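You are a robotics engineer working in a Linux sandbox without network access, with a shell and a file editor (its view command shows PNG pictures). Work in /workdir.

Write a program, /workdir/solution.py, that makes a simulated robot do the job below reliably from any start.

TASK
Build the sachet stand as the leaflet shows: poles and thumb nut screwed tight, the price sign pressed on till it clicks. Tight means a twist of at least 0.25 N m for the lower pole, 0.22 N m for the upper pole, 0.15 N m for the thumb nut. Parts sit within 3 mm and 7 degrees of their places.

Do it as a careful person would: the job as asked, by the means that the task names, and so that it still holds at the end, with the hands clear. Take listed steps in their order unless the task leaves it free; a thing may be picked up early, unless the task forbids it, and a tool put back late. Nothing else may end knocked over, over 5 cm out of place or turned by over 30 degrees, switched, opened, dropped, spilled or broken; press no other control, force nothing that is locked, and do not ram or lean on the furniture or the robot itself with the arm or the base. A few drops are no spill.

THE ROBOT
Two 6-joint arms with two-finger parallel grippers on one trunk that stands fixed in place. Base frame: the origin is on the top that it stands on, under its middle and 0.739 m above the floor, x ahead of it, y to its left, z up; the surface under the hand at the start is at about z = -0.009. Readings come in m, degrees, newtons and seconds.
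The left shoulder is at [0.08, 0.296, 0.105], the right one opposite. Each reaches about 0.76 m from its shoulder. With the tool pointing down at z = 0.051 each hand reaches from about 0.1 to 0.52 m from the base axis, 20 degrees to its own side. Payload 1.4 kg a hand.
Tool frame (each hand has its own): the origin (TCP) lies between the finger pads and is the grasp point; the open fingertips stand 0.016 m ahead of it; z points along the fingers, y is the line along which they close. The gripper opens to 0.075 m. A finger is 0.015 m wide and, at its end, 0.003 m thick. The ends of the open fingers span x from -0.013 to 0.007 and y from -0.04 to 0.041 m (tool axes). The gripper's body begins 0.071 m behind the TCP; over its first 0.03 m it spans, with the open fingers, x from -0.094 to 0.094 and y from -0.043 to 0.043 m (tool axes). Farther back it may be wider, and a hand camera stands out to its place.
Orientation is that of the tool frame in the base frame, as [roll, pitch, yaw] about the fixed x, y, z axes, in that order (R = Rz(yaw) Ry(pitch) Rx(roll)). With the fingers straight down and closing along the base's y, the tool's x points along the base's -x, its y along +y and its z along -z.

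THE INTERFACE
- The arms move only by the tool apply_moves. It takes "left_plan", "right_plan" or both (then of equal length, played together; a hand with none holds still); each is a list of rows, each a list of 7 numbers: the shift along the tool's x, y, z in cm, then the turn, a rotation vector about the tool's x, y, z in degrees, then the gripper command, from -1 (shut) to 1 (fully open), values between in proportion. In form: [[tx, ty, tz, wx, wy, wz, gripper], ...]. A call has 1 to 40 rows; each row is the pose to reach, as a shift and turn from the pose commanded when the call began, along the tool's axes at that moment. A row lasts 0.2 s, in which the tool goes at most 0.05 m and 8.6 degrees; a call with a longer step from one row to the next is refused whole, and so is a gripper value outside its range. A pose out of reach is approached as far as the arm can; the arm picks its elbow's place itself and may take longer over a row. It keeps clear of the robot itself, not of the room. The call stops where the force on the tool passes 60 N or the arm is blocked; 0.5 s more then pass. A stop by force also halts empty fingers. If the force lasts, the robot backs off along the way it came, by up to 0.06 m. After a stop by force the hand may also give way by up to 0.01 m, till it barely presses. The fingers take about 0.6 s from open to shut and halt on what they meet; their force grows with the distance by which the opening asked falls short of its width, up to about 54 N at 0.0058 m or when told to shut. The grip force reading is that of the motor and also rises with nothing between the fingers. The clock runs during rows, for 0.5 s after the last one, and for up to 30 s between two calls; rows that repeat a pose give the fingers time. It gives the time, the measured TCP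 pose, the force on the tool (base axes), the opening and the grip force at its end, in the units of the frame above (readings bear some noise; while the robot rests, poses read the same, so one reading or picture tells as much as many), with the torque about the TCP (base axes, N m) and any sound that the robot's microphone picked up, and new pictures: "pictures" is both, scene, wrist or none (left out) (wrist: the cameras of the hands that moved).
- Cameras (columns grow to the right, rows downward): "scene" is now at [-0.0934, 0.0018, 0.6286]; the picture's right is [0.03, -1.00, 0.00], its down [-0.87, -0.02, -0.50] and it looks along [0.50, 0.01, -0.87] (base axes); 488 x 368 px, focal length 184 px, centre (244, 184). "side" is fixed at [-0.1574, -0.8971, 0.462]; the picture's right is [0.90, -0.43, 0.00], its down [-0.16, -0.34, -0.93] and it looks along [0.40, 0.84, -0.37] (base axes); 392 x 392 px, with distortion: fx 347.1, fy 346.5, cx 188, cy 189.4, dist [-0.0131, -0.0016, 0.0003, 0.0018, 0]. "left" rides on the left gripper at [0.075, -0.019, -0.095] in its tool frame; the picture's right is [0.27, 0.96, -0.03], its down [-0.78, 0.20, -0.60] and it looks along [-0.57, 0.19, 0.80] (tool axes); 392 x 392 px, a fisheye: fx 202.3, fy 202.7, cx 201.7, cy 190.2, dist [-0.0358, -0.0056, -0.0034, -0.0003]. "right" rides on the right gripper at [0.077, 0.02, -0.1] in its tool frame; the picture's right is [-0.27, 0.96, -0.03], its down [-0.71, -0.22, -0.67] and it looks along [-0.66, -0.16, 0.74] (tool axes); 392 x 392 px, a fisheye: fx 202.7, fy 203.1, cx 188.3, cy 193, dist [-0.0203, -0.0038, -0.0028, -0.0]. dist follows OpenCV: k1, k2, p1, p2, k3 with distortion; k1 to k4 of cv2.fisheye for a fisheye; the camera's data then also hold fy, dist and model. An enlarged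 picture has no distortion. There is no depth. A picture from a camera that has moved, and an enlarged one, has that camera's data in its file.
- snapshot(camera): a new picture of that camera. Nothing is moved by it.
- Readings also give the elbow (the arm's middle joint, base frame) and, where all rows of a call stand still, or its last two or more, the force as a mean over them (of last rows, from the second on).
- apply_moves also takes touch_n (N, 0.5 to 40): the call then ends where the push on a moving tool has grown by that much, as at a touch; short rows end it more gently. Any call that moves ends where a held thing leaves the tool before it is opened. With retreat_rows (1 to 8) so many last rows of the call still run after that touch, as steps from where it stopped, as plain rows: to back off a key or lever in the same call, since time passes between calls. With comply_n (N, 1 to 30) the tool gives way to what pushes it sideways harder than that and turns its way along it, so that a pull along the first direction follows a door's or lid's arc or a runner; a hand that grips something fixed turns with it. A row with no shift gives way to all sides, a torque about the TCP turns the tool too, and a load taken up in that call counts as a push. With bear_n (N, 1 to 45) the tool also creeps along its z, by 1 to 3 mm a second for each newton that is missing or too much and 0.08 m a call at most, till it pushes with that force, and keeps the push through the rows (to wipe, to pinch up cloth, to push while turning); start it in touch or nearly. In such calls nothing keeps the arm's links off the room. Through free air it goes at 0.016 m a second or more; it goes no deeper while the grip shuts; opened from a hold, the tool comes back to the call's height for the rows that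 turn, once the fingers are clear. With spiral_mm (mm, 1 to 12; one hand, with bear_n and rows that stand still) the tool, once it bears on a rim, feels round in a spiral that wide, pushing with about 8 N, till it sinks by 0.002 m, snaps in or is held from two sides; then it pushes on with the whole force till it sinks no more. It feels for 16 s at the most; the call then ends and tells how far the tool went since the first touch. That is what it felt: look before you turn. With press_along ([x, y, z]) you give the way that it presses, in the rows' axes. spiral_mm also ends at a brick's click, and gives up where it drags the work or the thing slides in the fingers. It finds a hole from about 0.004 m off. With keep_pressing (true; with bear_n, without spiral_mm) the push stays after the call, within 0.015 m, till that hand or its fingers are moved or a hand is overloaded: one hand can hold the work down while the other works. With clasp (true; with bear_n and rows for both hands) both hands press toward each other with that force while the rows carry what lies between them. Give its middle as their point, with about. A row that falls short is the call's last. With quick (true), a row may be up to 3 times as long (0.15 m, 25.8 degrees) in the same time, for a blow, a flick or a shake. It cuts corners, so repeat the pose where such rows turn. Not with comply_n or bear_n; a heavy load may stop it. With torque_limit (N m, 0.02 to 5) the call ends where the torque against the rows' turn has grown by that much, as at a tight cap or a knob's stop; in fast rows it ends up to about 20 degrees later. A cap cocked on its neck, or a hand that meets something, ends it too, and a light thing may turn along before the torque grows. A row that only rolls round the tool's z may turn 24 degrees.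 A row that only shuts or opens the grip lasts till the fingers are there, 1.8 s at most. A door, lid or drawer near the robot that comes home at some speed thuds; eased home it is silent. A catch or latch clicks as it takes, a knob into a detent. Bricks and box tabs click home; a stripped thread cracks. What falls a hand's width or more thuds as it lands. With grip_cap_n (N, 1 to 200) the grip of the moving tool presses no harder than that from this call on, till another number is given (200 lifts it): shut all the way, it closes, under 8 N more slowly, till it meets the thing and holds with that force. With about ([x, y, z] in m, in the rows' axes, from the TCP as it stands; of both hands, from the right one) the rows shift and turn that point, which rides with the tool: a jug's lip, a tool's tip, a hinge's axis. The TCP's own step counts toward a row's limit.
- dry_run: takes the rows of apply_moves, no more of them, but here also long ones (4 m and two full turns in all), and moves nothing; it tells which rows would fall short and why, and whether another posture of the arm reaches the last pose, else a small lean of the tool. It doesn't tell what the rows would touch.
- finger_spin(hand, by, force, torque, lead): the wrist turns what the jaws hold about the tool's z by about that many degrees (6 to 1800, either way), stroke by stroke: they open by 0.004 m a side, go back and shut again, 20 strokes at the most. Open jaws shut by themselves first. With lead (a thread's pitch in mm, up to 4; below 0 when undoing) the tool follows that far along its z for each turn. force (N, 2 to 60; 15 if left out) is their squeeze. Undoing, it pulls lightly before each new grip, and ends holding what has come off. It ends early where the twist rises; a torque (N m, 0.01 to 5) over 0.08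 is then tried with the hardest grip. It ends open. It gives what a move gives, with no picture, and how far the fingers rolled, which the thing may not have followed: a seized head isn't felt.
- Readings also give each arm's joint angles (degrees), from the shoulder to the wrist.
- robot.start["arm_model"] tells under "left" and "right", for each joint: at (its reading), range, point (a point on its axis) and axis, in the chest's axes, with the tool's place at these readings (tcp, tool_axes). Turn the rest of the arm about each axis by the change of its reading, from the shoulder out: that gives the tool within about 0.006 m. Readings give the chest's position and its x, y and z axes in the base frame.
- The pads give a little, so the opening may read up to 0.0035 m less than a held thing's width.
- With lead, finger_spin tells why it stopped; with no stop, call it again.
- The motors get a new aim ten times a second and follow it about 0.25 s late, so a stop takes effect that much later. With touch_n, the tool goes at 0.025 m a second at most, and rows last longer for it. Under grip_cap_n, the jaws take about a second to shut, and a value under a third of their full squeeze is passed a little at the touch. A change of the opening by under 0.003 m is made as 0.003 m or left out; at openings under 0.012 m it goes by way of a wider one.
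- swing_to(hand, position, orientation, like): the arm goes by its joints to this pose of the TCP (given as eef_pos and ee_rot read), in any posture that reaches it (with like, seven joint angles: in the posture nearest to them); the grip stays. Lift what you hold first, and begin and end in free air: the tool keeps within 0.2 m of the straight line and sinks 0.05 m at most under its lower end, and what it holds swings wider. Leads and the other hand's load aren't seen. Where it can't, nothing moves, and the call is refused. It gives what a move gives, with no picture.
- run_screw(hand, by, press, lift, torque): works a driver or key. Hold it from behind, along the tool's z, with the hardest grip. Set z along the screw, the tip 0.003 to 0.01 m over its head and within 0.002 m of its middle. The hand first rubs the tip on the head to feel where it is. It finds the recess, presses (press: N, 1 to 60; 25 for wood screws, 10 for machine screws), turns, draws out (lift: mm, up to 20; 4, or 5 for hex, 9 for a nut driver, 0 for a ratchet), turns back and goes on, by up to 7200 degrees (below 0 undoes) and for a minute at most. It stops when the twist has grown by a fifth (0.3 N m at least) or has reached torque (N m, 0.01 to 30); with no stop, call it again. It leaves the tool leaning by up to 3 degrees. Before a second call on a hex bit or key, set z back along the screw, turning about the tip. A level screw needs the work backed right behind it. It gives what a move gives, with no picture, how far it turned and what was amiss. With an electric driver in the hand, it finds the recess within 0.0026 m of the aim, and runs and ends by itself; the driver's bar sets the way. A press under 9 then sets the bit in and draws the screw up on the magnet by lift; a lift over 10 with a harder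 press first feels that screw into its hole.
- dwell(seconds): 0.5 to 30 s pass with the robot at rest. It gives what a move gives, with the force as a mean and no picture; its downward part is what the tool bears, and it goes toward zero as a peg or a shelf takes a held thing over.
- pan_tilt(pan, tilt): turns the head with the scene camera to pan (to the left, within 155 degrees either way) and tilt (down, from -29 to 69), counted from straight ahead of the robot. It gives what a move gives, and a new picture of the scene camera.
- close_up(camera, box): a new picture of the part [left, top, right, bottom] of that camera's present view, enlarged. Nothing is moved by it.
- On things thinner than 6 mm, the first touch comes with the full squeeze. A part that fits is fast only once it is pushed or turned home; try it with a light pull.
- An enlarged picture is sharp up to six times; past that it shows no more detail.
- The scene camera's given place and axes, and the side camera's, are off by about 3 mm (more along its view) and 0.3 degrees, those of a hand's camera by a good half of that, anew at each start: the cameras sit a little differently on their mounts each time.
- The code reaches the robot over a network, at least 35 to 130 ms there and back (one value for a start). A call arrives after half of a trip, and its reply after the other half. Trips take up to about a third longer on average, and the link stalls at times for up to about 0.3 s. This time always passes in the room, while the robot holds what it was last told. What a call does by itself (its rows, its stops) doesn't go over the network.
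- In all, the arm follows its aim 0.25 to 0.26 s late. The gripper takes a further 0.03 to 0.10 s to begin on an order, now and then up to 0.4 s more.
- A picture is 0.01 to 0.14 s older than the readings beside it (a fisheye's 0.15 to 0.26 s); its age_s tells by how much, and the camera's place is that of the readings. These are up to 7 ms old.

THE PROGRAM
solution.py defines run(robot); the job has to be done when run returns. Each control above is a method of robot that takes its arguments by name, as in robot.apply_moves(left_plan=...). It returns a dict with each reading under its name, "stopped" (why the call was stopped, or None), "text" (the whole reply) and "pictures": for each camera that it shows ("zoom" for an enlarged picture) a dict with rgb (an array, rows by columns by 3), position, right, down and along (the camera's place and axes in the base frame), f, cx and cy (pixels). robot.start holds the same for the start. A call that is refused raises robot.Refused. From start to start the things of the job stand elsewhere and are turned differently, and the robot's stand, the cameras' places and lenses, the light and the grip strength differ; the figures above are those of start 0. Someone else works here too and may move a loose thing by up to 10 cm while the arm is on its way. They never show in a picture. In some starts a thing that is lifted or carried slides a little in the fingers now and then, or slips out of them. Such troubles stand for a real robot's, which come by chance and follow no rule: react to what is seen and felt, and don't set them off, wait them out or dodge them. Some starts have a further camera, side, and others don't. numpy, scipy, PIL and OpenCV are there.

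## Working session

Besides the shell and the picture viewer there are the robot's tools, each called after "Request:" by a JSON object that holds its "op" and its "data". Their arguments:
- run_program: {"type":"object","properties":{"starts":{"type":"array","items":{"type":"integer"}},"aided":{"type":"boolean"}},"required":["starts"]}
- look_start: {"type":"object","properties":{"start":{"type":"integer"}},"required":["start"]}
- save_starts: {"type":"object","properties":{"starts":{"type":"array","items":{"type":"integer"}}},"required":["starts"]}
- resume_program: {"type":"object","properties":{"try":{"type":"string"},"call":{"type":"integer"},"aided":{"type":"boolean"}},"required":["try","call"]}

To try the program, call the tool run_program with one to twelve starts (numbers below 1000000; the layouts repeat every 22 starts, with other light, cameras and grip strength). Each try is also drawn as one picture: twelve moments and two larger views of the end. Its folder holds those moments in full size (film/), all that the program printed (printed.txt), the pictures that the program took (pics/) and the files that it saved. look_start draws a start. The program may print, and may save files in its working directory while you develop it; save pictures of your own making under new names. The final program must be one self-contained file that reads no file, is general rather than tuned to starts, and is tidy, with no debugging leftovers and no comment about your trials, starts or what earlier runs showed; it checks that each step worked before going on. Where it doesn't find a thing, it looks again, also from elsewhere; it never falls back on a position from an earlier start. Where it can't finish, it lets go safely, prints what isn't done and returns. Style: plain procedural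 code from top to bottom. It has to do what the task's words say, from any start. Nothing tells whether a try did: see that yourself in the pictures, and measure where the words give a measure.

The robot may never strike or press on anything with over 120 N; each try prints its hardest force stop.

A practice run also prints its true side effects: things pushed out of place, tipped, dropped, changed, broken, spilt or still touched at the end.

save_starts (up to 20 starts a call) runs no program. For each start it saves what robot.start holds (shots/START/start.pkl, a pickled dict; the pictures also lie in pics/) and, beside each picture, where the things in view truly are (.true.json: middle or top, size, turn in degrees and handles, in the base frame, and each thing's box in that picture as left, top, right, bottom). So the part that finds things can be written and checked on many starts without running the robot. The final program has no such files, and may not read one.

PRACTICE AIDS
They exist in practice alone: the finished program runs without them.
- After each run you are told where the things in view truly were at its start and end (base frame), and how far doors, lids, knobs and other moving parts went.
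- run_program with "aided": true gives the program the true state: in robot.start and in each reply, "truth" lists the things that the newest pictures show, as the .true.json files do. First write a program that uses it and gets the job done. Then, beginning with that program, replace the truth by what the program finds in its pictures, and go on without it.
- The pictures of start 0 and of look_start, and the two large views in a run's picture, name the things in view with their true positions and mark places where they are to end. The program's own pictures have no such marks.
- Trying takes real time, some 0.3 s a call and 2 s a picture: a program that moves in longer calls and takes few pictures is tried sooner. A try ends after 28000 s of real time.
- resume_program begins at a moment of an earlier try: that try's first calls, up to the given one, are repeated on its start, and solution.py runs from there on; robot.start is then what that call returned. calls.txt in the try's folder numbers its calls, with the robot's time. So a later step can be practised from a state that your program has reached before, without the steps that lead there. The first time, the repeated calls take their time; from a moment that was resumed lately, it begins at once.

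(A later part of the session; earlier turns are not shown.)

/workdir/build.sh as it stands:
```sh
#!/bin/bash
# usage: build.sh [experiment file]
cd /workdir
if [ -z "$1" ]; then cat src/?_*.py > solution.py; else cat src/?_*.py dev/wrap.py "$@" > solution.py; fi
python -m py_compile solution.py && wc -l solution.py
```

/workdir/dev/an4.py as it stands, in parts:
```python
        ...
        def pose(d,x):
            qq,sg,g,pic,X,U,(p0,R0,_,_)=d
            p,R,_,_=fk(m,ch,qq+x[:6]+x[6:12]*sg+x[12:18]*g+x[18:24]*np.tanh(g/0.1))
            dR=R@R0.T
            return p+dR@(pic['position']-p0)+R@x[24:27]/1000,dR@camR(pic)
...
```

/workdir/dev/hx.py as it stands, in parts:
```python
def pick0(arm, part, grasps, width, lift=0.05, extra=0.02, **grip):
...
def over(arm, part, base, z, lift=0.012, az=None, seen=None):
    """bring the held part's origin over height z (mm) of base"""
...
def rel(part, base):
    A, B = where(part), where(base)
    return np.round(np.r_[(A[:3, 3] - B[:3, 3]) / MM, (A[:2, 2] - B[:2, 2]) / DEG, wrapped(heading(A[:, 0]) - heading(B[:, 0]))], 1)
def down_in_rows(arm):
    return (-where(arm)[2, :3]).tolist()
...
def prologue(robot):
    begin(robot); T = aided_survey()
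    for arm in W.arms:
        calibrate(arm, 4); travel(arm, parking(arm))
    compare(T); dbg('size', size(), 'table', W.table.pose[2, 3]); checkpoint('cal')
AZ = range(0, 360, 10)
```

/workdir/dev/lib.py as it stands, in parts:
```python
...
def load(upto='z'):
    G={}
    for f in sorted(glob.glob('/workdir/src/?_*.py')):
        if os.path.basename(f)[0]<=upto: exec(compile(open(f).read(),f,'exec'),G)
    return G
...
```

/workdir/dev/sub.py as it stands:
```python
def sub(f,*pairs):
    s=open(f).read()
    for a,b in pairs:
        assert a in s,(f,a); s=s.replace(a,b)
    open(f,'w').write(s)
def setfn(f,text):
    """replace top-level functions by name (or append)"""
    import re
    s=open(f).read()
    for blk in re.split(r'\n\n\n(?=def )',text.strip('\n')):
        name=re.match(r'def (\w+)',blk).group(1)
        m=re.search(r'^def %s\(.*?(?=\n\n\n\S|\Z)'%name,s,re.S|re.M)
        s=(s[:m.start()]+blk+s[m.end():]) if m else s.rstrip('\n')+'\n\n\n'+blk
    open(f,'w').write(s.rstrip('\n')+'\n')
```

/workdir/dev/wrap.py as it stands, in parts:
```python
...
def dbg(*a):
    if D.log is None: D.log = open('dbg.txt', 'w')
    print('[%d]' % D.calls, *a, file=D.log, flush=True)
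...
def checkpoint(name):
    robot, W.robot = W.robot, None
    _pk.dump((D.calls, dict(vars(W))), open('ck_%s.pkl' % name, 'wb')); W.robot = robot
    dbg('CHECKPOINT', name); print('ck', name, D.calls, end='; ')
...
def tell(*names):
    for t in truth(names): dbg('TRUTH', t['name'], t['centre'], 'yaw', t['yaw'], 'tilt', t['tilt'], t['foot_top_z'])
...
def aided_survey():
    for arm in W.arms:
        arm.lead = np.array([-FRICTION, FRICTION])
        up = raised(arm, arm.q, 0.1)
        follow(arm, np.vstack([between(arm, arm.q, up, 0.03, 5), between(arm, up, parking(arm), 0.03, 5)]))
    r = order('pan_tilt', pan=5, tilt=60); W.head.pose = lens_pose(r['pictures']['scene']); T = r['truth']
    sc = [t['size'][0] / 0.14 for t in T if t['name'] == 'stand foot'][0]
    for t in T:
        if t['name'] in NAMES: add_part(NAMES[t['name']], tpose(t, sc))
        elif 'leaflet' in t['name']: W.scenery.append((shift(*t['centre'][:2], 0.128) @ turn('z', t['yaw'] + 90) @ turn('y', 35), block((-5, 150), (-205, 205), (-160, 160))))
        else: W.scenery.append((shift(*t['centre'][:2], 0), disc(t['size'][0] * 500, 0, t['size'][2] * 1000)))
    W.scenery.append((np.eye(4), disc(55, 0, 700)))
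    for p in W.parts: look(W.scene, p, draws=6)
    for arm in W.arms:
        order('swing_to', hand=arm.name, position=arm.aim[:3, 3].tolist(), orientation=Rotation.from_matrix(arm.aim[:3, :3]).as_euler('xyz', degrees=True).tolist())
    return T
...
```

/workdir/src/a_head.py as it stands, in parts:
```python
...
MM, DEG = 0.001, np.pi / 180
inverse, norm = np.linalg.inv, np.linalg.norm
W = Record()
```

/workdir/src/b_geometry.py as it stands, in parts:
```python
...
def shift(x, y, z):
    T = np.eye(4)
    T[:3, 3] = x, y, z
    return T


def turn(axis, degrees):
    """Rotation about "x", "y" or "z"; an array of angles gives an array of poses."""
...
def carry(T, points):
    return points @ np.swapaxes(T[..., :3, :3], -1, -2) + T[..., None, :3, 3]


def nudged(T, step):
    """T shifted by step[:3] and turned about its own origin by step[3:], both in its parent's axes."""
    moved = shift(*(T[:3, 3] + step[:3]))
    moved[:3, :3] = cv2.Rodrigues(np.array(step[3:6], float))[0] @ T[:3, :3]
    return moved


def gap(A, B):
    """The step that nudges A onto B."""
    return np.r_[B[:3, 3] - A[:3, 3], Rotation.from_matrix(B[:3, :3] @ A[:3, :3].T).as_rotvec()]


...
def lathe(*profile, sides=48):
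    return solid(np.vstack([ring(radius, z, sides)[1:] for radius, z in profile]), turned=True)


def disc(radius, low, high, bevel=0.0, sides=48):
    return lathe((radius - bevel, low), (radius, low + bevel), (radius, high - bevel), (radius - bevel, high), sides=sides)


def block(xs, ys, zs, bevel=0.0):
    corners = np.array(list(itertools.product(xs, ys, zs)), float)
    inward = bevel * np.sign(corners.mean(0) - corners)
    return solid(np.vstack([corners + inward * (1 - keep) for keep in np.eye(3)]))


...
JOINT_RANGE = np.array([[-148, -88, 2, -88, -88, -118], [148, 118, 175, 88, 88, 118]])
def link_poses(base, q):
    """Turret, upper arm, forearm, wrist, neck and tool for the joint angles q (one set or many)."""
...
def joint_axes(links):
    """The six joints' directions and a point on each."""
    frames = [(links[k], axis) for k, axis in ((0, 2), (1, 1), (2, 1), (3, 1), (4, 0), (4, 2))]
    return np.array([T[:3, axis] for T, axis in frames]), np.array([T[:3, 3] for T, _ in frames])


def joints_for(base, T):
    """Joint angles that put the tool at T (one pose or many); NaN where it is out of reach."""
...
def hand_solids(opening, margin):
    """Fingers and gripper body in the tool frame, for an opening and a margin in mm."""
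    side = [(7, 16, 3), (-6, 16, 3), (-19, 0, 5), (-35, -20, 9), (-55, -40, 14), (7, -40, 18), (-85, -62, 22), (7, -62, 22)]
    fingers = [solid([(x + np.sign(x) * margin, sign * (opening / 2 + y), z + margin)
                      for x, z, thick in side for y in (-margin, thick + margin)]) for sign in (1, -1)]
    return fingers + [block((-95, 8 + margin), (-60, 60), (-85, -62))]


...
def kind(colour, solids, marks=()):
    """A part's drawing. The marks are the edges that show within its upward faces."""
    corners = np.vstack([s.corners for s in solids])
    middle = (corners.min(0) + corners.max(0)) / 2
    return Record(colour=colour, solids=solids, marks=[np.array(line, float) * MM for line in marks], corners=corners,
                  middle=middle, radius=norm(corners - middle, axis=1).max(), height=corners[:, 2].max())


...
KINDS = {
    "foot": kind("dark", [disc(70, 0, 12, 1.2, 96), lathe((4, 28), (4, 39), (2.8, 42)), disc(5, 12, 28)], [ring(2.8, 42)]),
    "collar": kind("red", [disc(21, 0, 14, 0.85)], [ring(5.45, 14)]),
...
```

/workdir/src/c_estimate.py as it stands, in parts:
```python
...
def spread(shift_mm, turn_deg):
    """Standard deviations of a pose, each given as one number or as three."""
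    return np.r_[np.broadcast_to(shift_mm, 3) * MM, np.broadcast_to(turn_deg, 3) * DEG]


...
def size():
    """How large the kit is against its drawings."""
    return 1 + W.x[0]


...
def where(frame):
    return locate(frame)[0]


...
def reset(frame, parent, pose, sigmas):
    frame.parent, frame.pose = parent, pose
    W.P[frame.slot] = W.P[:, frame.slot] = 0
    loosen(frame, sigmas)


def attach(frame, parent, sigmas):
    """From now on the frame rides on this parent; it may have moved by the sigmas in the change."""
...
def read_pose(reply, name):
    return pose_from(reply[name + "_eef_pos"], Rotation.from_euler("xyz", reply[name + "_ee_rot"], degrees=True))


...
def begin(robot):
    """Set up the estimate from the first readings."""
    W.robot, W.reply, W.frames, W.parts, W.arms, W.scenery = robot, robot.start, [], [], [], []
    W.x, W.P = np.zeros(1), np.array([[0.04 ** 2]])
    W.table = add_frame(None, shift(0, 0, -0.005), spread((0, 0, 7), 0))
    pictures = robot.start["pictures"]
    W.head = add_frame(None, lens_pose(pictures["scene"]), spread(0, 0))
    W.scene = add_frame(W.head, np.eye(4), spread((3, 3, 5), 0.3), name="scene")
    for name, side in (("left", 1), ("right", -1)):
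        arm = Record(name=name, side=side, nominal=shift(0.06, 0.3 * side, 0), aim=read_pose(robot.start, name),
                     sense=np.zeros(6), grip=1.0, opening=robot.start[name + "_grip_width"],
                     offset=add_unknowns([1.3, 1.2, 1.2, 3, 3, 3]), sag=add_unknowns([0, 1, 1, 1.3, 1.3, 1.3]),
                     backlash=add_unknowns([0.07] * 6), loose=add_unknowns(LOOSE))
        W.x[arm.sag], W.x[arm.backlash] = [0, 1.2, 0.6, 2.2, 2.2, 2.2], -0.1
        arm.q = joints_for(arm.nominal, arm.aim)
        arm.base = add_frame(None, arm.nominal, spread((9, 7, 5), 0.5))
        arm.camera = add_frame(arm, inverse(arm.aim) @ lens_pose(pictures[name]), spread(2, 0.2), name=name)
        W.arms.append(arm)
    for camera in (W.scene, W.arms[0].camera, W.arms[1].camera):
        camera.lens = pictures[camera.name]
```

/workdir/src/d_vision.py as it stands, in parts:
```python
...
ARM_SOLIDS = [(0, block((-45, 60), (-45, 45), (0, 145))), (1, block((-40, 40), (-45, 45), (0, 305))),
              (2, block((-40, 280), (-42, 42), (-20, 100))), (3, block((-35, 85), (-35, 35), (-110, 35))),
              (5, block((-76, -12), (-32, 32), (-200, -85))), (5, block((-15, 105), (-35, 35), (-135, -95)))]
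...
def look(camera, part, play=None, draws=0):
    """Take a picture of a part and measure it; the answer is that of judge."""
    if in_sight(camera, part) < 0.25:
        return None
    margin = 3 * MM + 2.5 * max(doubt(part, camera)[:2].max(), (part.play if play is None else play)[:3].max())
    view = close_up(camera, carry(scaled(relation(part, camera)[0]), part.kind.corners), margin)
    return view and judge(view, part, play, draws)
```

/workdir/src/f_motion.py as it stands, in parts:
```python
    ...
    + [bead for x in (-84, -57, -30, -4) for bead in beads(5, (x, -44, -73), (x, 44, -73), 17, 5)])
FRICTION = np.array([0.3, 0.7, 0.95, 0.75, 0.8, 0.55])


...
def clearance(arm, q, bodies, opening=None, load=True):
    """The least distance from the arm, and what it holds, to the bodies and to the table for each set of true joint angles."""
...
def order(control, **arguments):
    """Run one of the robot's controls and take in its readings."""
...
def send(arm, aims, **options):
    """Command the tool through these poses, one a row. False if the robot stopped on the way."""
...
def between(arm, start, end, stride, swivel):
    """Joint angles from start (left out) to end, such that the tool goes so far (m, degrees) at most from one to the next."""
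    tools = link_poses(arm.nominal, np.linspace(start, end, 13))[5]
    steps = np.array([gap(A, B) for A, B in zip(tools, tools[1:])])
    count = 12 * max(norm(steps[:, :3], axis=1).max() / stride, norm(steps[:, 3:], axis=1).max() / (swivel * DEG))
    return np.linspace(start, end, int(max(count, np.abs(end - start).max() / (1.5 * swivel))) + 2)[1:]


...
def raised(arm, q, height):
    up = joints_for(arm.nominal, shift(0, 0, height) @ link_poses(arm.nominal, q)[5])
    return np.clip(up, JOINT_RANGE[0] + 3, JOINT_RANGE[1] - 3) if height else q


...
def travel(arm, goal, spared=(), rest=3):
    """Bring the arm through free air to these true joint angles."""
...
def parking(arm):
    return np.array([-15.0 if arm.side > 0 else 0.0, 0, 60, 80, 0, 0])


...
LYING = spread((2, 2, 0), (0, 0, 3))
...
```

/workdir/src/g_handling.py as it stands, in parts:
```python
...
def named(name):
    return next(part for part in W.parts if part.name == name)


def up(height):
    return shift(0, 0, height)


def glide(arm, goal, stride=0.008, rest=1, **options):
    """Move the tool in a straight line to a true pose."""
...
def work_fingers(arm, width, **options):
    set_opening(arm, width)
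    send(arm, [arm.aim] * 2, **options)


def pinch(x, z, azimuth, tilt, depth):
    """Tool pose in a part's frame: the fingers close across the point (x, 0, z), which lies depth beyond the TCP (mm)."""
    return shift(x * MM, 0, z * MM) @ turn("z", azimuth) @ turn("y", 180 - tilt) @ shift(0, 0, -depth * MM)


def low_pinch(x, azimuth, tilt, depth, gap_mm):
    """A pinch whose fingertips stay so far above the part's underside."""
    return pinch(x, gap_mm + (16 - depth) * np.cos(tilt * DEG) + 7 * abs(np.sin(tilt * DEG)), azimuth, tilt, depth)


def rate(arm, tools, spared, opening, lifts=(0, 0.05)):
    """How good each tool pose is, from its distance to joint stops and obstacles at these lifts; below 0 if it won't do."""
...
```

View /workdir/tmp/a.png

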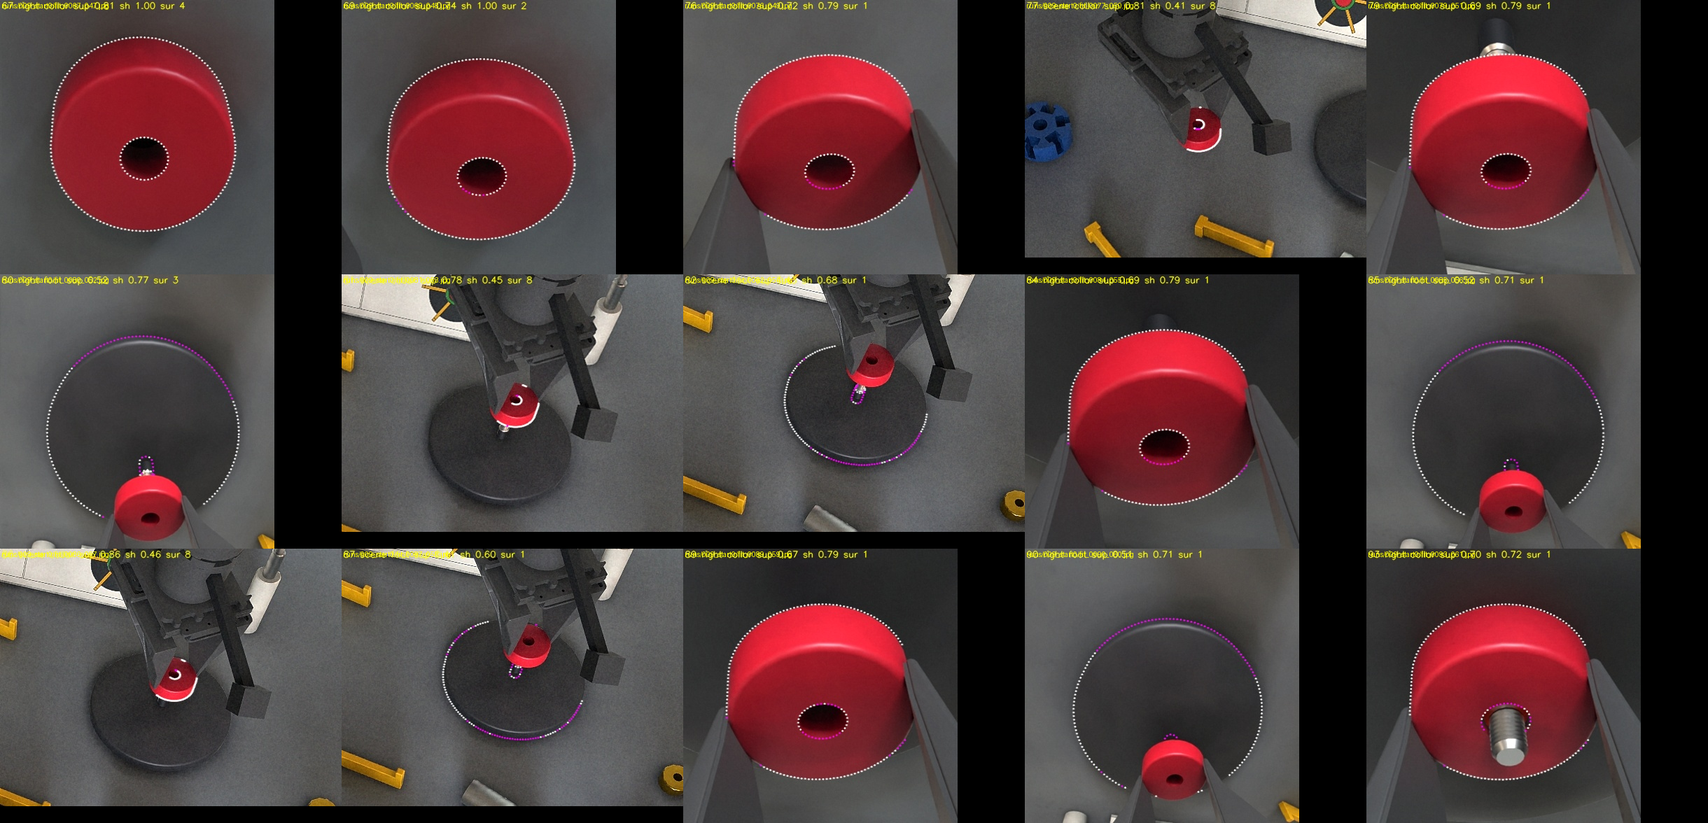

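```bash
cd /workdir && cat > dev/leads.py <<'E'
import sys; sys.path.insert(0,'dev')
from lib import *
globals().update(G:=load('f'))
np.set_printoptions(precision=2,suppress=True,linewidth=170)
ev=pickle.load(open(sys.argv[1]+'/events.pkl','rb')); h=sys.argv[2]; B=shift(.06,.3 if h=='left' else -.3,0); q0=0
for e in ev:
    if e[0]=='move':
        q=joints_for(B,read_pose(e[2],h))
        if int(sys.argv[3])<=e[1]<=int(sys.argv[4]) and h+'_plan' in e[5]: print(e[1],'q',np.round(q),'dq',q-q0,'lead',joints_for(B,e[3][h])-q,(e[3][h]-read_pose(e[2],h))[:3,3]*1e3)
        q0=q
E
python dev/leads.py runs/009_start0 right 40 90
```

```text
42 q [ 24.  -9. 117.  41.  43. 110.] dq [ 24.32  -7.9   55.75 -38.39  43.67 109.66] lead [ 0.4  -0.72  0.84 -1.41  0.7   0.26] [-1.98  3.9   2.86]
47 q [ 21.  18.  92.  57.  41. -21.] dq [  -2.47   26.71  -24.95   16.48   -2.23 -131.54] lead [-0.39  0.95 -1.24  1.15 -0.74 -1.67] [ 3.74 -1.77 -0.78]
48 q [ 20.  33.  78.  67.  40. -98.] dq [ -1.37  15.03 -14.49   9.71  -1.32 -76.63] lead [-0.48  1.2  -1.05  1.02 -0.64 -0.2 ] [ 3.84 -3.65 -5.5 ]
53 q [47.  5. 98. 51.  3.  8.] dq [ 26.71 -27.72  19.78 -16.34 -37.17 106.41] lead [ 0.34 -1.17  1.   -1.25 -1.1   1.8 ] [ 2.17 -1.19  2.98]
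54 q [ 64. -13. 110.  40. -21.  78.] dq [ 16.98 -18.24  12.76 -10.72 -23.87  69.53] lead [ 0.3  -0.78  0.8  -1.19 -0.96  0.46] [ 0.25 -0.8   3.39]
59 q [ 37. -17. 116.  45.  25. -45.] dq [ -27.12   -4.39    5.68    4.94   46.09 -122.7 ] lead [-0.74 -0.69  0.85  1.11  1.57 -1.61] [-6.09 -3.49 -0.77]
60 q [ 30. -19. 118.  46.  37. -74.] dq [ -6.96  -1.07   1.38   1.49  11.76 -29.61] lead [-0.21 -0.65  0.77  0.86  0.73 -0.87] [-5.02 -2.26 -1.22]
65 q [ 0.  0. 60. 85.  1.  2.] dq [-29.55  18.89 -57.4   38.52 -35.65  76.13] lead [-0.43  0.14  0.04  0.28 -0.32  0.96] [-0.57 -3.92 -1.38]
66 q [48. 43. 59. 73.  1. -0.] dq [ 47.95  42.42  -0.98 -12.45   0.32  -1.96] lead [-0.22  0.79 -0.49 -0.57  0.58 -0.35] [ 2.37  3.04 -3.84]
68 q [48. 42. 67. 66.  1. -0.] dq [-0.26 -0.41  7.96 -6.74 -0.29  0.06] lead [-0.38  1.27  0.43 -0.59 -0.63 -0.36] [  2.43  -3.86 -10.91]
70 q [48. 43. 70. 62.  1. -0.] dq [-0.04  0.62  3.13 -3.96  0.19 -0.06] lead [-0.46  1.32  0.61 -0.81  0.71 -0.28] [ -0.39  -2.14 -11.96]
71 q [48. 43. 70. 62.  1. -0.] dq [-0.27  0.16 -0.47 -0.09  0.2  -0.03] lead [-0.21  1.15 -0.91 -0.78  0.44 -0.18] [ 4.16  4.29 -4.89]
72 q [48. 43. 70. 62.  1. -0.] dq [-0.01 -0.01  0.04 -0.13 -0.39  0.11] lead [-0.19  1.16 -0.95 -0.62 -0.67  0.55] [ 6.46  1.43 -4.8 ]
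73 q [48. 43. 70. 62.  1. -0.] dq [ 0.01 -0.01 -0.02  0.33  0.4  -0.01] lead [-0.18  1.17 -0.96  0.62  0.51  0.58] [ 0.41 -0.06 -4.27]
74 q [48. 43. 70. 62.  2.  0.] dq [ 0.    0.07 -0.1   0.14  0.12  0.2 ] lead [-0.19  1.11 -0.86  0.48  0.39  0.38] [ 0.71 -0.06 -4.27]
75 q [48. 43. 60. 73.  2.  0.] dq [-0.05 -0.19 -9.6  10.69 -0.01 -0.05] lead [-0.14 -1.52 -1.42  0.9   0.4   0.44] [ 2.22  2.01 16.86]
78 q [24. 21. 91. 64.  2.  3.] dq [-23.1  -22.46  31.33  -9.09   0.49   2.5 ] lead [-0.25  0.49  0.36 -0.55  0.69  0.71] [ 0.3   0.11 -4.31]
83 q [24. 20. 94. 61.  1.  2.] dq [-0.   -0.16  2.45 -2.73 -0.55 -0.8 ] lead [-0.27 -0.77  0.46 -0.74 -0.5  -0.62] [ 2.31 -1.8   2.13]
88 q [24. 21. 95. 59.  2.  2.] dq [-0.06  0.16  1.56 -2.02  0.49 -0.24] lead [-0.28  0.74  0.47 -0.66  0.6  -0.44] [-0.48  0.28 -6.11]
```

```bash
cd /workdir && cat > dev/fric.py <<'E'
import sys; sys.path.insert(0,'dev')
from lib import *
globals().update(G:=load('f'))
np.set_printoptions(precision=2,suppress=True,linewidth=170)
def can(h,j): s=1 if h=='left' else -1; return np.array([-s*j[0],j[1],j[2],j[3],s*(j[4]-90),s*j[5]])
def tau(q,we,ww):
    L=link_poses(np.eye(4),q); ax,pv=joint_axes(L); hand=L[5][:3,3]+L[5][:3,:3]@[-.044,0,-.11]
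    return np.cross(hand-pv,ax)[:,2]+ww*np.cross(pv[3]-pv,ax)[:,2]*[0,1,1,0,0,0]+we*np.cross(pv[2]-pv,ax)[:,2]*[0,1,0,0,0,0]
for k in (1,6,8):
    s,log=pickle.load(open(f'runs/004_start{k}/log.pkl','rb'))
    for h in ('left','right'):
        B=shift(.06,.3 if h=='left' else -.3,0)
        R=[(can(h,q),can(h,q0),joints_for(B,read_pose(r,h))) for hh,q,q0,r in log if hh==h]
        C,Q0,Q=map(np.array,zip(*R)); Y=C-Q; Dd=np.sign(C-Q0); ok=np.abs(C-Q0)>3; Ta=np.array([tau(q,1,1) for q in Q])
        out=''
        for j in (1,2,3):
            m=ok[:,j]; X=np.c_[Dd[m,j],Dd[m,j]*np.abs(Ta[m,j]),Ta[m,j]]; c=np.linalg.lstsq(X,Y[m,j],rcond=None)[0]
            X0=np.c_[Dd[m,j],np.ones(m.sum())]; c0=np.linalg.lstsq(X0,Y[m,j],rcond=None)[0]
            out+=' j%d %s %.2f/%.2f |'%(j+1,c,(Y[m,j]-X@c).std(),(Y[m,j]-X0@c0).std())
        print(k,h[0],out,[round(float((Y[ok[:,j],j]*Dd[ok[:,j],j]).mean()),2) for j in (0,4,5)])
print(Ta.mean(0),Ta.std(0))
E
python dev/fric.py
```

```text
1 l  j2 [ 0.31  0.99 -0.29] 0.15/0.21 | j3 [-0.9   3.44 -0.15] 0.15/0.17 | j4 [ 0.62  3.23 -2.13] 0.11/0.13 | [0.33, 0.8, 0.52]
1 r  j2 [ 0.24  1.04 -0.04] 0.18/0.23 | j3 [-1.21  4.15 -0.4 ] 0.20/0.21 | j4 [0.64 6.72 0.78] 0.14/0.17 | [0.24, 0.85, 0.52]
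6 l  j2 [0.4  0.53 0.29] 0.15/0.17 | j3 [-2.34  6.22 -0.56] 0.22/0.24 | j4 [0.57 5.4  1.51] 0.16/0.18 | [0.29, 0.78, 0.68]
6 r  j2 [ 0.49  0.39 -0.16] 0.16/0.17 | j3 [-2.89  7.23 -0.14] 0.23/0.26 | j4 [ 0.35  7.54 -0.22] 0.24/0.26 | [0.34, 0.84, 0.52]
8 l  j2 [ 0.4   0.8  -0.22] 0.16/0.21 | j3 [ 1.05 -0.31 -0.28] 0.24/0.24 | j4 [0.44 5.92 0.78] 0.20/0.21 | [0.25, 0.67, 0.48]
8 r  j2 [ 0.23  1.22 -0.16] 0.14/0.23 | j3 [-0.58  3.   -0.45] 0.24/0.24 | j4 [0.49 5.45 0.64] 0.18/0.20 | [0.35, 0.7, 0.49]
[ 0.    0.53  0.54  0.05 -0.01 -0.  ] [0.   0.2  0.02 0.02 0.01 0.  ]
```

```bash
cd /workdir && python - <<'E'
import sys; sys.path.insert(0,'dev')
from sub import *
sub('src/b_geometry.py',('[disc(70, 0, 12, 1.2, 96), lathe((4, 28), (4, 39), (2.8, 42)), disc(5, 12, 28)]','[disc(70, 0, 18, 1.2, 96), lathe((4, 32), (4, 39), (2.8, 42)), disc(5, 18, 32)]'))
sub('src/f_motion.py',('FRICTION = np.array([0.3, 0.7, 0.95, 0.75, 0.8, 0.55])\n',''))
sub('src/c_estimate.py',('sense=np.zeros(6), grip','sense=np.zeros(6), drag=np.zeros((2, 6)), grip'))
sub('dev/wrap.py',('        arm.lead = np.array([-FRICTION, FRICTION])\n',''))
setfn('src/f_motion.py','''
def friction(arm, q):
    """By how many degrees each joint trails its aim at q, going backward and going forward."""
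    reach = 0.79 * np.sin(q[1] * DEG) + 0.5 * np.sin((q[1] + q[2] - 14) * DEG)
    hand = 0.13 * np.sin((180 - q[1] - q[2] - q[3]) * DEG)
    band = [0.3, 0.3 + 0.9 * abs(reach + hand), 0.95, 0.5 + 5.5 * abs(hand), 0.62 + 0.7 * abs(np.sin(q[4] * DEG)), 0.52]
    return np.outer([-1, 1], band) - [0, 0.05, 0.15, 0, 0, 0] + arm.drag


def follow(arm, path, rest=1, **options):
    """Lead the motors along a path of joint angles, aiming as far ahead of it as their friction holds them back."""
    start = last = arm.q
    lead, sense, aims = joints_for(arm.nominal, arm.aim) - start, np.zeros(6), []
    for q in path:
        going, (back, forth) = np.abs(q - last) > 0.08, friction(arm, q)
        sense, last = np.where(going, np.sign(q - last), sense), np.where(going, q, last)
        lead = np.where(going, np.where(sense > 0, forth, back), lead)
        aims.append(np.clip(q + lead, *JOINT_RANGE))
    if not send(arm, link_poses(arm.nominal, np.array(aims + aims[-1:] * rest))[5], **options):
        return False
    short = np.clip(path[-1] - arm.q, -0.4, 0.4)
    if rest and not options and norm(W.reply[arm.name + "_contact_force"]) < 6:
        arm.drag = np.clip(arm.drag + np.array([sense < 0, sense > 0]) * short * 0.5, -0.7, 0.7)
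    return True
''')
E
cat >> dev/hx.py <<'E'
def spots(arm, part, radius):
    g = np.array([(x, y, 0) for x in np.arange(0.12, 0.5, 0.02) for y in np.arange(-0.45, 0.5, 0.02)])
    d = np.min([norm(g[:, :2] - carry(where(p), p.kind.middle[None])[0, :2], axis=1) - p.kind.radius for p in W.parts if p is not part], axis=0)
    return g[d > radius] + [0, 0, W.table.pose[2, 3]]
def let_go(arm, part, parent, width, sig, lift=0.05):
    attach(part, parent, sig); work_fingers(arm, width)
def upright(arm, pole):
    S = spots(arm, pole, 0.045); best = None
    for t in (-60, -55, 50, 55):
        Gs = np.array([pinch(0, 52, a, t, 8) for a in (0, 180)])
        Gs = np.array([G @ shift(0, 0, -0.000) for G in Gs]); Gs = shift(-0.002, 0, 0) @ Gs
        s0 = rate(arm, where(pole) @ Gs, [pole], 0.045)
        dbg('tilt', t, s0)
    for t in (-55, -50, 55, 60):
        Gs = shift(-0.002, 0, 0) @ np.array([pinch(0, 55, a, t, 8) for a in (0, 180)])
        s0 = rate(arm, where(pole) @ Gs, [pole], 0.045); G = Gs[s0.argmax()]
        if s0.max() < 0: continue
        P = np.array([shift(*s) @ turn('z', a) for s in S[::2] for a in range(0, 360, 20)])
        s1 = rate(arm, P @ G, [pole], 0.05); dbg('tilt', t, s0, s1.max())
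        if best is None or min(s0.max(), s1.max()) > best[0]: best = min(s0.max(), s1.max()), G, P[s1.argmax()]
    _, G, P = best
    pick0(arm, pole, [G], 0.025, lift=0.06); tell('lower pole')
    assert travel(arm, joints_for(arm.base.pose, up(0.03) @ P @ inverse(pole.pose))); look(arm.camera, pole); look(W.scene, pole); tell('lower pole')
    glide(arm, up(0.004) @ P @ inverse(pole.pose)); tell('lower pole'); dbg('REL', rel(pole, W.table))
    glide(arm, up(-0.004) @ P @ inverse(pole.pose), 0.002, touch_n=4); tell('lower pole'); dbg('REL', rel(pole, W.table))
    work_fingers(arm, 0.06); tell('lower pole')
    reset(pole, W.table, shift(*where(pole)[:2, 3], 0), spread((2, 2, 0.1), 0.1)); pole.play = LYING
    glide(arm, up(0.02) @ where(arm) @ up(-0.05)); look(arm.camera, pole); look(W.scene, pole)
E
cat > dev/e2.py <<'E'
def experiment(robot):
    prologue(robot); arm = W.arms[1]; collar, foot, pole = named('collar'), named('foot'), named('lower pole')
    pick0(arm, collar, [low_pinch(0, a, t, 10, 2.5) for a in AZ for t in (10, 20, 30)], 0.042)
    goal = over(arm, collar, foot, 42)
    send(arm, [arm.aim] * 3, bear_n=6, spiral_mm=4, press_along=down_in_rows(arm)); dbg('REL', rel(collar, foot))
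    work_fingers(arm, 0.06); reset(collar, foot, up(0.018 * size()), spread(0.3, 0.1)); collar.play = spread(0.3, 0.1)
    glide(arm, up(0.05) @ where(arm)); look(arm.camera, collar)
    upright(arm, pole); checkpoint('upright')
    pick0(arm, pole, [pinch(0, 58, a, 0, 3) for a in AZ], 0.025, lift=0.06)
    goal = over(arm, pole, foot, 42, seen=[foot, collar]); tell('lower pole', 'foot')
    checkpoint('pole_over')
    send(arm, [arm.aim] * 3, bear_n=6, spiral_mm=4, press_along=down_in_rows(arm)); dbg('REL', rel(pole, foot)); tell('lower pole', 'foot')
    checkpoint('pole_on')
    for k in range(4):
        order('finger_spin', hand=arm.name, by=400, force=15, torque=0.35, lead=2); dbg('REL', rel(pole, foot)); tell('lower pole', 'foot')
E
./build.sh dev/hx.py dev/e2.py
```

```text
1020 solution.py
```

Request:
{"op": "run_program", "data": {"starts": [0], "aided": true}}

```text
start 0: the program ran to its end; ended at 125 s after 102 calls; force stops 0; side effects: none; picture: runs/010_start0/film.png
truly, at the start (base frame, m): stand foot middle [0.367, -0.145, 0.012], turned 101.0 degrees; collar middle [0.339, 0.037, -0.002], turned -59.0 degrees; slotted hub middle [0.352, 0.192, 0.002], turned -12.0 degrees; hook arm middle [0.099, 0.002, 0.004], turned 108.0 degrees; hook arm middle [0.166, -0.24, 0.004], turned -36.0 degrees; hook arm middle [0.249, -0.004, 0.004], turned -110.0 degrees; hook arm middle [0.221, 0.103, 0.004], turned -138.0 degrees; hook arm middle [0.139, -0.024, 0.004], turned -87.0 degrees; hook arm middle [0.466, 0.037, 0.004], turned -115.0 degrees; hub cover middle [0.413, -0.403, -0.005], turned 106.0 degrees; lower pole middle [0.209, -0.133, 0.004], turned -123.0 degrees; upper pole middle [0.492, -0.244, 0.054],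 turned -118.0 degrees; thumb nut middle [0.262, -0.29, -0.003], turned 159.0 degrees; price sign middle [0.176, -0.353, 0.008], turned 105.0 degrees; rosette middle [0.347, -0.512, 0.0], turned -44.0 degrees; rosette middle [0.428, -0.551, 0.0], turned -125.0 degrees
truly, at the end (base frame, m): stand foot middle [0.367, -0.145, 0.012], turned 101.0 degrees; collar middle [0.366, -0.146, 0.016], turned -75.0 degrees; slotted hub middle [0.352, 0.192, 0.002], turned -12.0 degrees; hook arm middle [0.099, 0.002, 0.004], turned 108.0 degrees; hook arm middle [0.166, -0.24, 0.004], turned -36.0 degrees; hook arm middle [0.249, -0.004, 0.004], turned -110.0 degrees; hook arm middle [0.221, 0.103, 0.004], turned -138.0 degrees; hook arm middle [0.139, -0.024, 0.004], turned -87.0 degrees; hook arm middle [0.466, 0.037, 0.004], turned -115.0 degrees; hub cover middle [0.413, -0.403, -0.005], turned 106.0 degrees; lower pole middle [0.216, -0.126, 0.004], turned -32.0 degrees; upper pole middle [0.492, -0.244, 0.054], turned -118.0 degrees; thumb nut middle [0.262, -0.29, -0.003], turned 159.0 degrees; price sign middle [0.176, -0.353, 0.008], turned 105.0 degrees; plug-in bulb middle [0.164, -0.479, 0.001], turned -46.0 degrees; plug-in bulb middle [0.213, -0.498, 0.001], turned -106.0 degrees
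ck cal 62; ion.py", line 678, in send
    if order("apply_moves", **{arm.name + "_plan": rows}, **options)["stopped"]:
       ~~~~~^^^^^^^^^^^^^^^^^^^^^^^^^^^^^^^^^^^^^^^^^^^^^^^^^^^^^^^^
  File "solution.py", line 663, in order
    W.reply = getattr(W.robot, control)(**arguments)
              ~~~~~~~~~~~~~~~~~~~~~~~~~^^^^^^^^^^^^^
  File "solution.py", line 864, in call
    try: r = getattr(self._r, name)(**kw)
             ~~~~~~~~~~~~~~~~~~~~~~^^^^^^
           ~~~~~~~~~~~~^^
Refused: row 1 steps farther than a row can; nothing moved

calls 101 real s 91
```

```bash
cd /workdir && f=runs/010_start0/dbg.txt; sed -n '/CHECKPOINT cal/,$p' $f | grep -E "ERR|REL|tilt|TRUTH|INHAND|pick|pole" | cut -c1-200 | head -30; python dev/leads.py runs/010_start0 right 88 110;  grep apply_moves $f | tail -7 | cut -c1-300
```

```text
[62] pick collar score 4.990599096338565 30
[67] ERR [ 0.26  0.25 -0.8 ]
[67] ERR [ 0.26  0.25 -0.8 ]
[68] INHAND [ 0.04  0.04  0.71 -0.05  0.03  0.08]
[71] INHAND [ 0.28 -0.33  0.14 -0.22  0.02  0.15] [0.53 0.55 1.22 0.68 0.51 1.7 ]
[77] REL [  -0.6    1.7   51.6    0.     0.1 -180. ] [0.45 0.75 0.76 0.44 0.48 3.18]
[82] REL [   0.3    1.1   46.4    0.    -0.2 -179.7] [0.41 0.6  0.63 0.38 0.41 2.62]
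[84] REL [  -0.1    1.2   47.3   -0.1   -0.2 -180. ]
[85] REL [  -0.1   -0.2   22.7   -0.1   -0.3 -180. ]
[88] tilt -60 [-1.    4.89]
[88] tilt -55 [-1.    4.88]
[88] tilt 50 [-1. -1.]
[88] tilt 55 [-1. -1.]
[88] tilt -55 [-1.    4.88] 4.591824921188904
[88] tilt -50 [-1.    4.86] 4.594654563123184
[88] pick lower pole score 4.864910418902536 0
[90] fit right lower pole sup 0.44 sh 1.00 sur 28 mm [ 3.2  3.4 -2.5] deg [ 0.6  0.4 -0.3]
[92] fit right lower pole sup 0.42 sh 0.99 sur 19 mm [-0.5 -1.4 -1. ] deg [-0.9  0.   0.2]
[93] ERR [-10.95  -0.62 -12.3 ]
[96] ERR [ -6.89  -3.93 -11.96]
[97] INHAND [22.98  6.    4.41 -0.13  0.55 -0.14]
[99] fit right lower pole sup 0.04 sh 0.91 sur 9 mm [-2.9 -0.2 -0.1] deg [-1.9  2.8  0. ]
[100] fit scene lower pole sup 0.14 sh 0.97 sur 35 mm [-5.7  6.6 -2. ] deg [ 2.3 -0.3  4.6]
[100] INHAND [22.98  6.    4.41 -0.13  0.55 -0.14] [1.33 2.15 1.28 1.52 1.03 1.53]
[101] TRUTH lower pole [0.216, -0.126, 0.004] yaw -32.0 tilt 90 [-0.01, 0.017]
    upright(arm, pole); checkpoint('upright')
    assert travel(arm, joints_for(arm.base.pose, up(0.03) @ P @ inverse(pole.pose))); look(arm.camera, pole); look(W.scene, pole); tell('lower pole')
89 q [ 32. -33. 142.  41.  15.  19.] dq [  8.12 -52.85  51.23 -22.67  12.37  11.65] lead [ 1.22 -6.53  6.75 -4.02  2.23  2.31] [-13.37   2.18 -11.86]
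91 q [ 33. -32. 150.  33.  16.  20.] dq [ 1.01  0.75  7.2  -8.24  0.33  0.44] lead [ 1.43 -5.86  6.82 -4.59  1.99  2.05] [-13.16   2.34 -13.06]
93 q [ 33. -31. 155.  26.  16.  20.] dq [-0.21  1.4   5.79 -7.3   0.5   0.5 ] lead [ 1.8  -5.    6.71 -5.61  1.76  1.62] [-12.18   4.03 -12.69]
94 q [ 33. -31. 156.  25.  17.  20.] dq [ 0.21 -0.5   0.27 -0.19  0.28  0.24] lead [ 1.79 -4.62  6.64 -5.49  1.68  1.53] [-12.67   3.44 -13.77]
95 q [ 34. -31. 156.  26.  17.  21.] dq [ 0.19  0.33 -0.1   0.16  0.14  0.18] lead [ 1.81 -4.94  6.93 -5.65  1.7   1.35] [-13.3    3.22 -14.15]
96 q [ 34. -32. 156.  26.  17.  20.] dq [ 0.82 -0.42  0.28 -0.13 -0.09 -0.16] lead [ 1.03 -4.52  6.69 -5.52  1.79  1.51] [-11.34   1.42 -14.3 ]
97 q [ 34. -32. 156.  24.  17.  20.] dq [-0.06 -0.86  0.09 -1.94  0.37 -0.01] lead [ 1.09 -3.66  6.61 -3.58  1.43  1.52] [-17.74  -3.98 -19.8 ]
98 q [ 33. -31. 137.  43.  17.  20.] dq [ -1.46   1.79 -18.94  19.59  -0.17  -0.2 ] lead [ 0.86 -6.69  5.09 -1.92  1.81  1.63] [-14.22  -0.63  -3.62]
[94]    apply_moves {'right_plan': 4} t 118.4 [0.2115, -0.1607, 0.0162] F [1.6, 0.7, 1.2] M [-0.03, 0.05, -0.01] w 0.0443 0.0
[95]    apply_moves {'right_plan': 4} t 119.7 [0.2104, -0.1603, 0.0155] F [2.0, 0.7, 0.9] M [-0.03, 0.01, -0.02] w 0.0443 0.0
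[96]    apply_moves {'right_plan': 3} t 120.9 [0.2081, -0.1585, 0.0154] F [2.8, -1.1, 0.6] M [-0.02, -0.01, 0.0] w 0.0443 0.0
[97]    apply_moves {'right_plan': 2} t 122.3 [0.2145, -0.1531, 0.0209] F [0.3, -0.2, 2.4] M [0.03, -0.02, -0.01] w 0.0 41.4
[98]    apply_moves {'right_plan': 10} t 125.0 [0.2285, -0.1508, 0.0951] F [-0.2, 0.4, -1.2] M [0.02, -0.07, 0.01] w 0.0 41.9
[101] REFUSED apply_moves row 1 steps farther than a row can; nothing moved
    if order("apply_moves", **{arm.name + "_plan": rows}, **options)["stopped"]:
```

```bash
cd /workdir && cat > dev/e3.py <<'E'
def experiment(robot):
    begin(robot); out=[]; rng=np.random.default_rng(0)
    for arm in W.arms:
        u = raised(arm, arm.q, 0.1)
        follow(arm, np.vstack([between(arm, arm.q, u, 0.03, 5), between(arm, u, parking(arm), 0.03, 5)]))
    arm=W.arms[1]
    def dry(q):
        st=gap(np.eye(4),inverse(arm.aim)@link_poses(arm.nominal,q)[5])
        return robot.dry_run(right_plan=[[*(st[:3]*100).tolist(),*(st[3:]/DEG).tolist(),0.0]])['text']
    print(dry(np.array([34.,-36,162,20,18,21])))
    for phase in range(2):
        n=0
        while n<(700,300)[phase]:
            q=rng.uniform([-60,-60,40,-20,-60,-115],[130,70,173,86,60,115]); L=link_poses(arm.nominal,q); p=L[5][:3,3]
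            if p[2]<0.005 or p[2]>0.2 or L[5][2,2]>-0.4: continue
            if phase==0 and min(np.hypot(p[0]-.06,p[1]+.3)-.22,np.hypot(*p[:2])-.16)>0: continue
            if phase==1 and norm(p-where(W.arms[0])[:3,3])>0.15: continue
            out.append((phase,q,W.arms[0].q,dry(q))); n+=1
        l=W.arms[0]
        if phase==0: follow(l,between(l,l.q,np.array([-45.,15,85,55,0,0]),0.03,5))
    _pk.dump(out,open('dry.pkl','wb'))
E
./build.sh dev/hx.py dev/e3.py
```

```text
1026 solution.py
```

Request:
{"op": "run_program", "data": {"starts": [0], "aided": true}}

```text
start 0: the program ran to its end; ended at 96 s after 1004 calls; force stops 0; side effects: none; picture: runs/011_start0/film.png
truly, at the start (base frame, m): stand foot middle [0.367, -0.145, 0.012], turned 101.0 degrees; collar middle [0.339, 0.037, -0.002], turned -59.0 degrees; slotted hub middle [0.352, 0.192, 0.002], turned -12.0 degrees; hook arm middle [0.099, 0.002, 0.004], turned 108.0 degrees; hook arm middle [0.166, -0.24, 0.004], turned -36.0 degrees; hook arm middle [0.249, -0.004, 0.004], turned -110.0 degrees; hook arm middle [0.221, 0.103, 0.004], turned -138.0 degrees; hook arm middle [0.139, -0.024, 0.004], turned -87.0 degrees; hook arm middle [0.466, 0.037, 0.004], turned -115.0 degrees; hub cover middle [0.413, -0.403, -0.005], turned 106.0 degrees; lower pole middle [0.209, -0.133, 0.004], turned -123.0 degrees; upper pole middle [0.492, -0.244, 0.054], turned -118.0 degrees; thumb nut middle [0.262, -0.29, -0.003], turned 159.0 degrees; price sign middle [0.176, -0.353, 0.008], turned 105.0 degrees; rosette middle [0.347, -0.512, 0.0], turned -44.0 degrees; rosette middle [0.428, -0.551, 0.0], turned -125.0 degrees
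truly, at the end (base frame, m): stand foot middle [0.367, -0.145, 0.012], turned 101.0 degrees; collar middle [0.339, 0.037, -0.002], turned -59.0 degrees; slotted hub middle [0.352, 0.192, 0.002], turned -12.0 degrees; hook arm middle [0.099, 0.002, 0.004], turned 108.0 degrees; hook arm middle [0.166, -0.24, 0.004], turned -36.0 degrees; hook arm middle [0.249, -0.004, 0.004], turned -110.0 degrees; hook arm middle [0.221, 0.103, 0.004], turned -138.0 degrees; hook arm middle [0.139, -0.024, 0.004], turned -87.0 degrees; hook arm middle [0.466, 0.037, 0.004], turned -115.0 degrees; hub cover middle [0.413, -0.403, -0.005], turned 106.0 degrees; lower pole middle [0.209, -0.133, 0.004], turned -123.0 degrees; upper pole middle [0.492, -0.244, 0.054], turned -118.0 degrees; thumb nut middle [0.262, -0.29, -0.003], turned 159.0 degrees; price sign middle [0.176, -0.353, 0.008], turned 105.0 degrees; sachet stand leaflet middle [0.618, -0.019, 0.122], turned -102.0 degrees; rosette middle [0.347, -0.512, 0.0], turned -44.0 degrees
right hand would fall short: row 1 (row 1: the arm would meet the robot's body; short by 0.102 m and 16.0 degrees; another posture of the arm reaches the last pose)
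calls 1004 real s 122
```

```bash
cd /workdir && python - <<'E'
import pickle,re,collections,glob
o=pickle.load(open(sorted(glob.glob('runs/*/dry.pkl'))[-1],'rb'))
c=collections.Counter((p,re.sub(r'[\d.]+','#',t).split('; short')[0]) for p,q,l,t in o)
for k,v in c.most_common(14): print(v,k)
E
```

```text
236 (0, "right hand would fall short: row # (row #: the arm would meet the robot's body")
235 (0, 'every row is in reach')
229 (0, 'right hand would fall short: row # (row #: joint # at its end (# is at the shoulder)')
158 (1, 'right hand would fall short: row # (row #: the arm would meet the other arm')
122 (1, 'every row is in reach')
20 (1, 'right hand would fall short: row # (row #: joint # at its end (# is at the shoulder)')
```

```bash
cd /workdir && cat > dev/selfc.py <<'E'
import sys,re; sys.path.insert(0,'dev')
from lib import *
globals().update(G:=load('f'))
np.set_printoptions(precision=0,suppress=True,linewidth=170)
o=pickle.load(open('runs/011_start0/dry.pkl','rb')); s=pickle.load(open('runs/007_start0/log.pkl','rb'))[0]
begin(Record(start=s)); arm=W.arms[1]; arm.opening=0.0375
allb=G['ARM_BEADS']; rows=[]
for p,q,l,t in o:
    if 'joint' in t: continue
    sh=0 if 'every' in t else max(float(re.search(r'short by ([\d.]+)',t).group(1))*1e3,0.5)
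    if sh:
        T1=link_poses(arm.nominal,q)[5]; T0=link_poses(arm.nominal,parking(arm))[5]; g=gap(T0,T1); q=joints_for(arm.nominal,nudged(T0,g*(1-sh/1e3/norm(g[:3]))))
    L=link_poses(arm.nominal,q); G['ARM_BEADS']=allb[allb[:,0]>=3]
    B=[[(np.eye(4),disc(50,0,100),1)],[(shift(0,0,.1)@turn('y',-14),disc(22,0,600),1)],[(arm.nominal,disc(50,0,60),1),(L[0],ARM_SOLIDS[0][1],1)],[(L[1],ARM_SOLIDS[1][1],1)],[(arm.nominal,block((-40,40),(-100,100),(-10,12)),1)]]
    d=[clearance(arm,q,b)[0][0]*1e3 for b in B]; G['ARM_BEADS']=allb
    K=link_poses(W.arms[0].nominal,l); d.append(clearance(arm,q,[(K[k],b,1) for k,b in ARM_SOLIDS+[(5,b) for b in hand_solids(75,0)]])[0][0]*1e3)
    rows.append([p,sh]+d+list(q))
R=np.array(rows); ok=R[:,1]==0
print('ok smallest'); print(np.sort(R[ok,2:8],0)[[0,1,2,4,8]])
F=R[~ok&(R[:,0]==0)]; m=F[:,2:7].min(1); print('stop dist',np.nanpercentile(m,[5,25,50,75,95,100]),np.bincount(F[:,2:7].argmin(1))); print(F[np.argsort(-m)[:10]])
F=R[~ok&(R[:,0]==1)]; print('other',np.nanpercentile(F[:,7],[5,25,50,75,95,100]))
for q in ([34.,-32,156,26,17,20],[32.,-33,142,41,15,19],[33.,-31,137,43,17,20]):
    q=np.array(q);L=link_poses(arm.nominal,q); G['ARM_BEADS']=allb[allb[:,0]>=3]
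    print([clearance(arm,q,[(L[k],ARM_SOLIDS[k][1],1)])[0]*1e3 for k in (0,1)])
E
python dev/selfc.py
```

```text
ok smallest
[[-25.  -9. -29. -32.   9. -32.]
 [-16.   1. -27. -29.  12. -28.]
 [-14.   3. -24. -27.  14. -27.]
 [-10.   5. -22. -21.  26. -26.]
 [  1.  13. -17. -14.  33. -25.]]
stop dist [-26. -16.  -9.  -2.   8.  24.] [30 62 72 72]
[[  0.  81.  44.  84.  24.  28.  50. 311.  56. -26. 153.  45.  40. -44.]
 [  0.  90. 151. 141.  22.  29.  88. 343.  29. -28. 129.  83.  -0. -56.]
 [  0. 125. 168. 174.  21.  31. 103. 385.  13. -34. 128.  84. -10. -66.]
 [  0. 148. 255. 273.  20.  29. 105. 429.  -4. -31. 127.  85.   9.  55.]
 [  0.  84. 164. 153.  17.  24.  86. 364.  23. -30. 131.  81.   5. -48.]
 [  0.  20. 121. 148.  17.  17.  25. 276.  58.  10. 138.  72. -23.  37.]
 [  0.  27.  68.  87.  15.  32.  41. 341.  98. -44. 154.  52. -40. -82.]
 [  0.  82. 163. 159.  14.  16.  84. 359.  37. -42. 134.  77.   4. -42.]
 [  0. 151.  34.  11.  79.  86. 107. 225.  87. -37. 142.  15.  13.  16.]
 [  0.  47.  16.  11.  76.  86.  92. 289. 126. -35. 142.  35. -51. -54.]]
other [-28. -21. -12.  -1.  11.  18.]
[array([-11.]), array([44.])]
[array([-1.]), array([6.])]
[array([12.]), array([19.])]
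```

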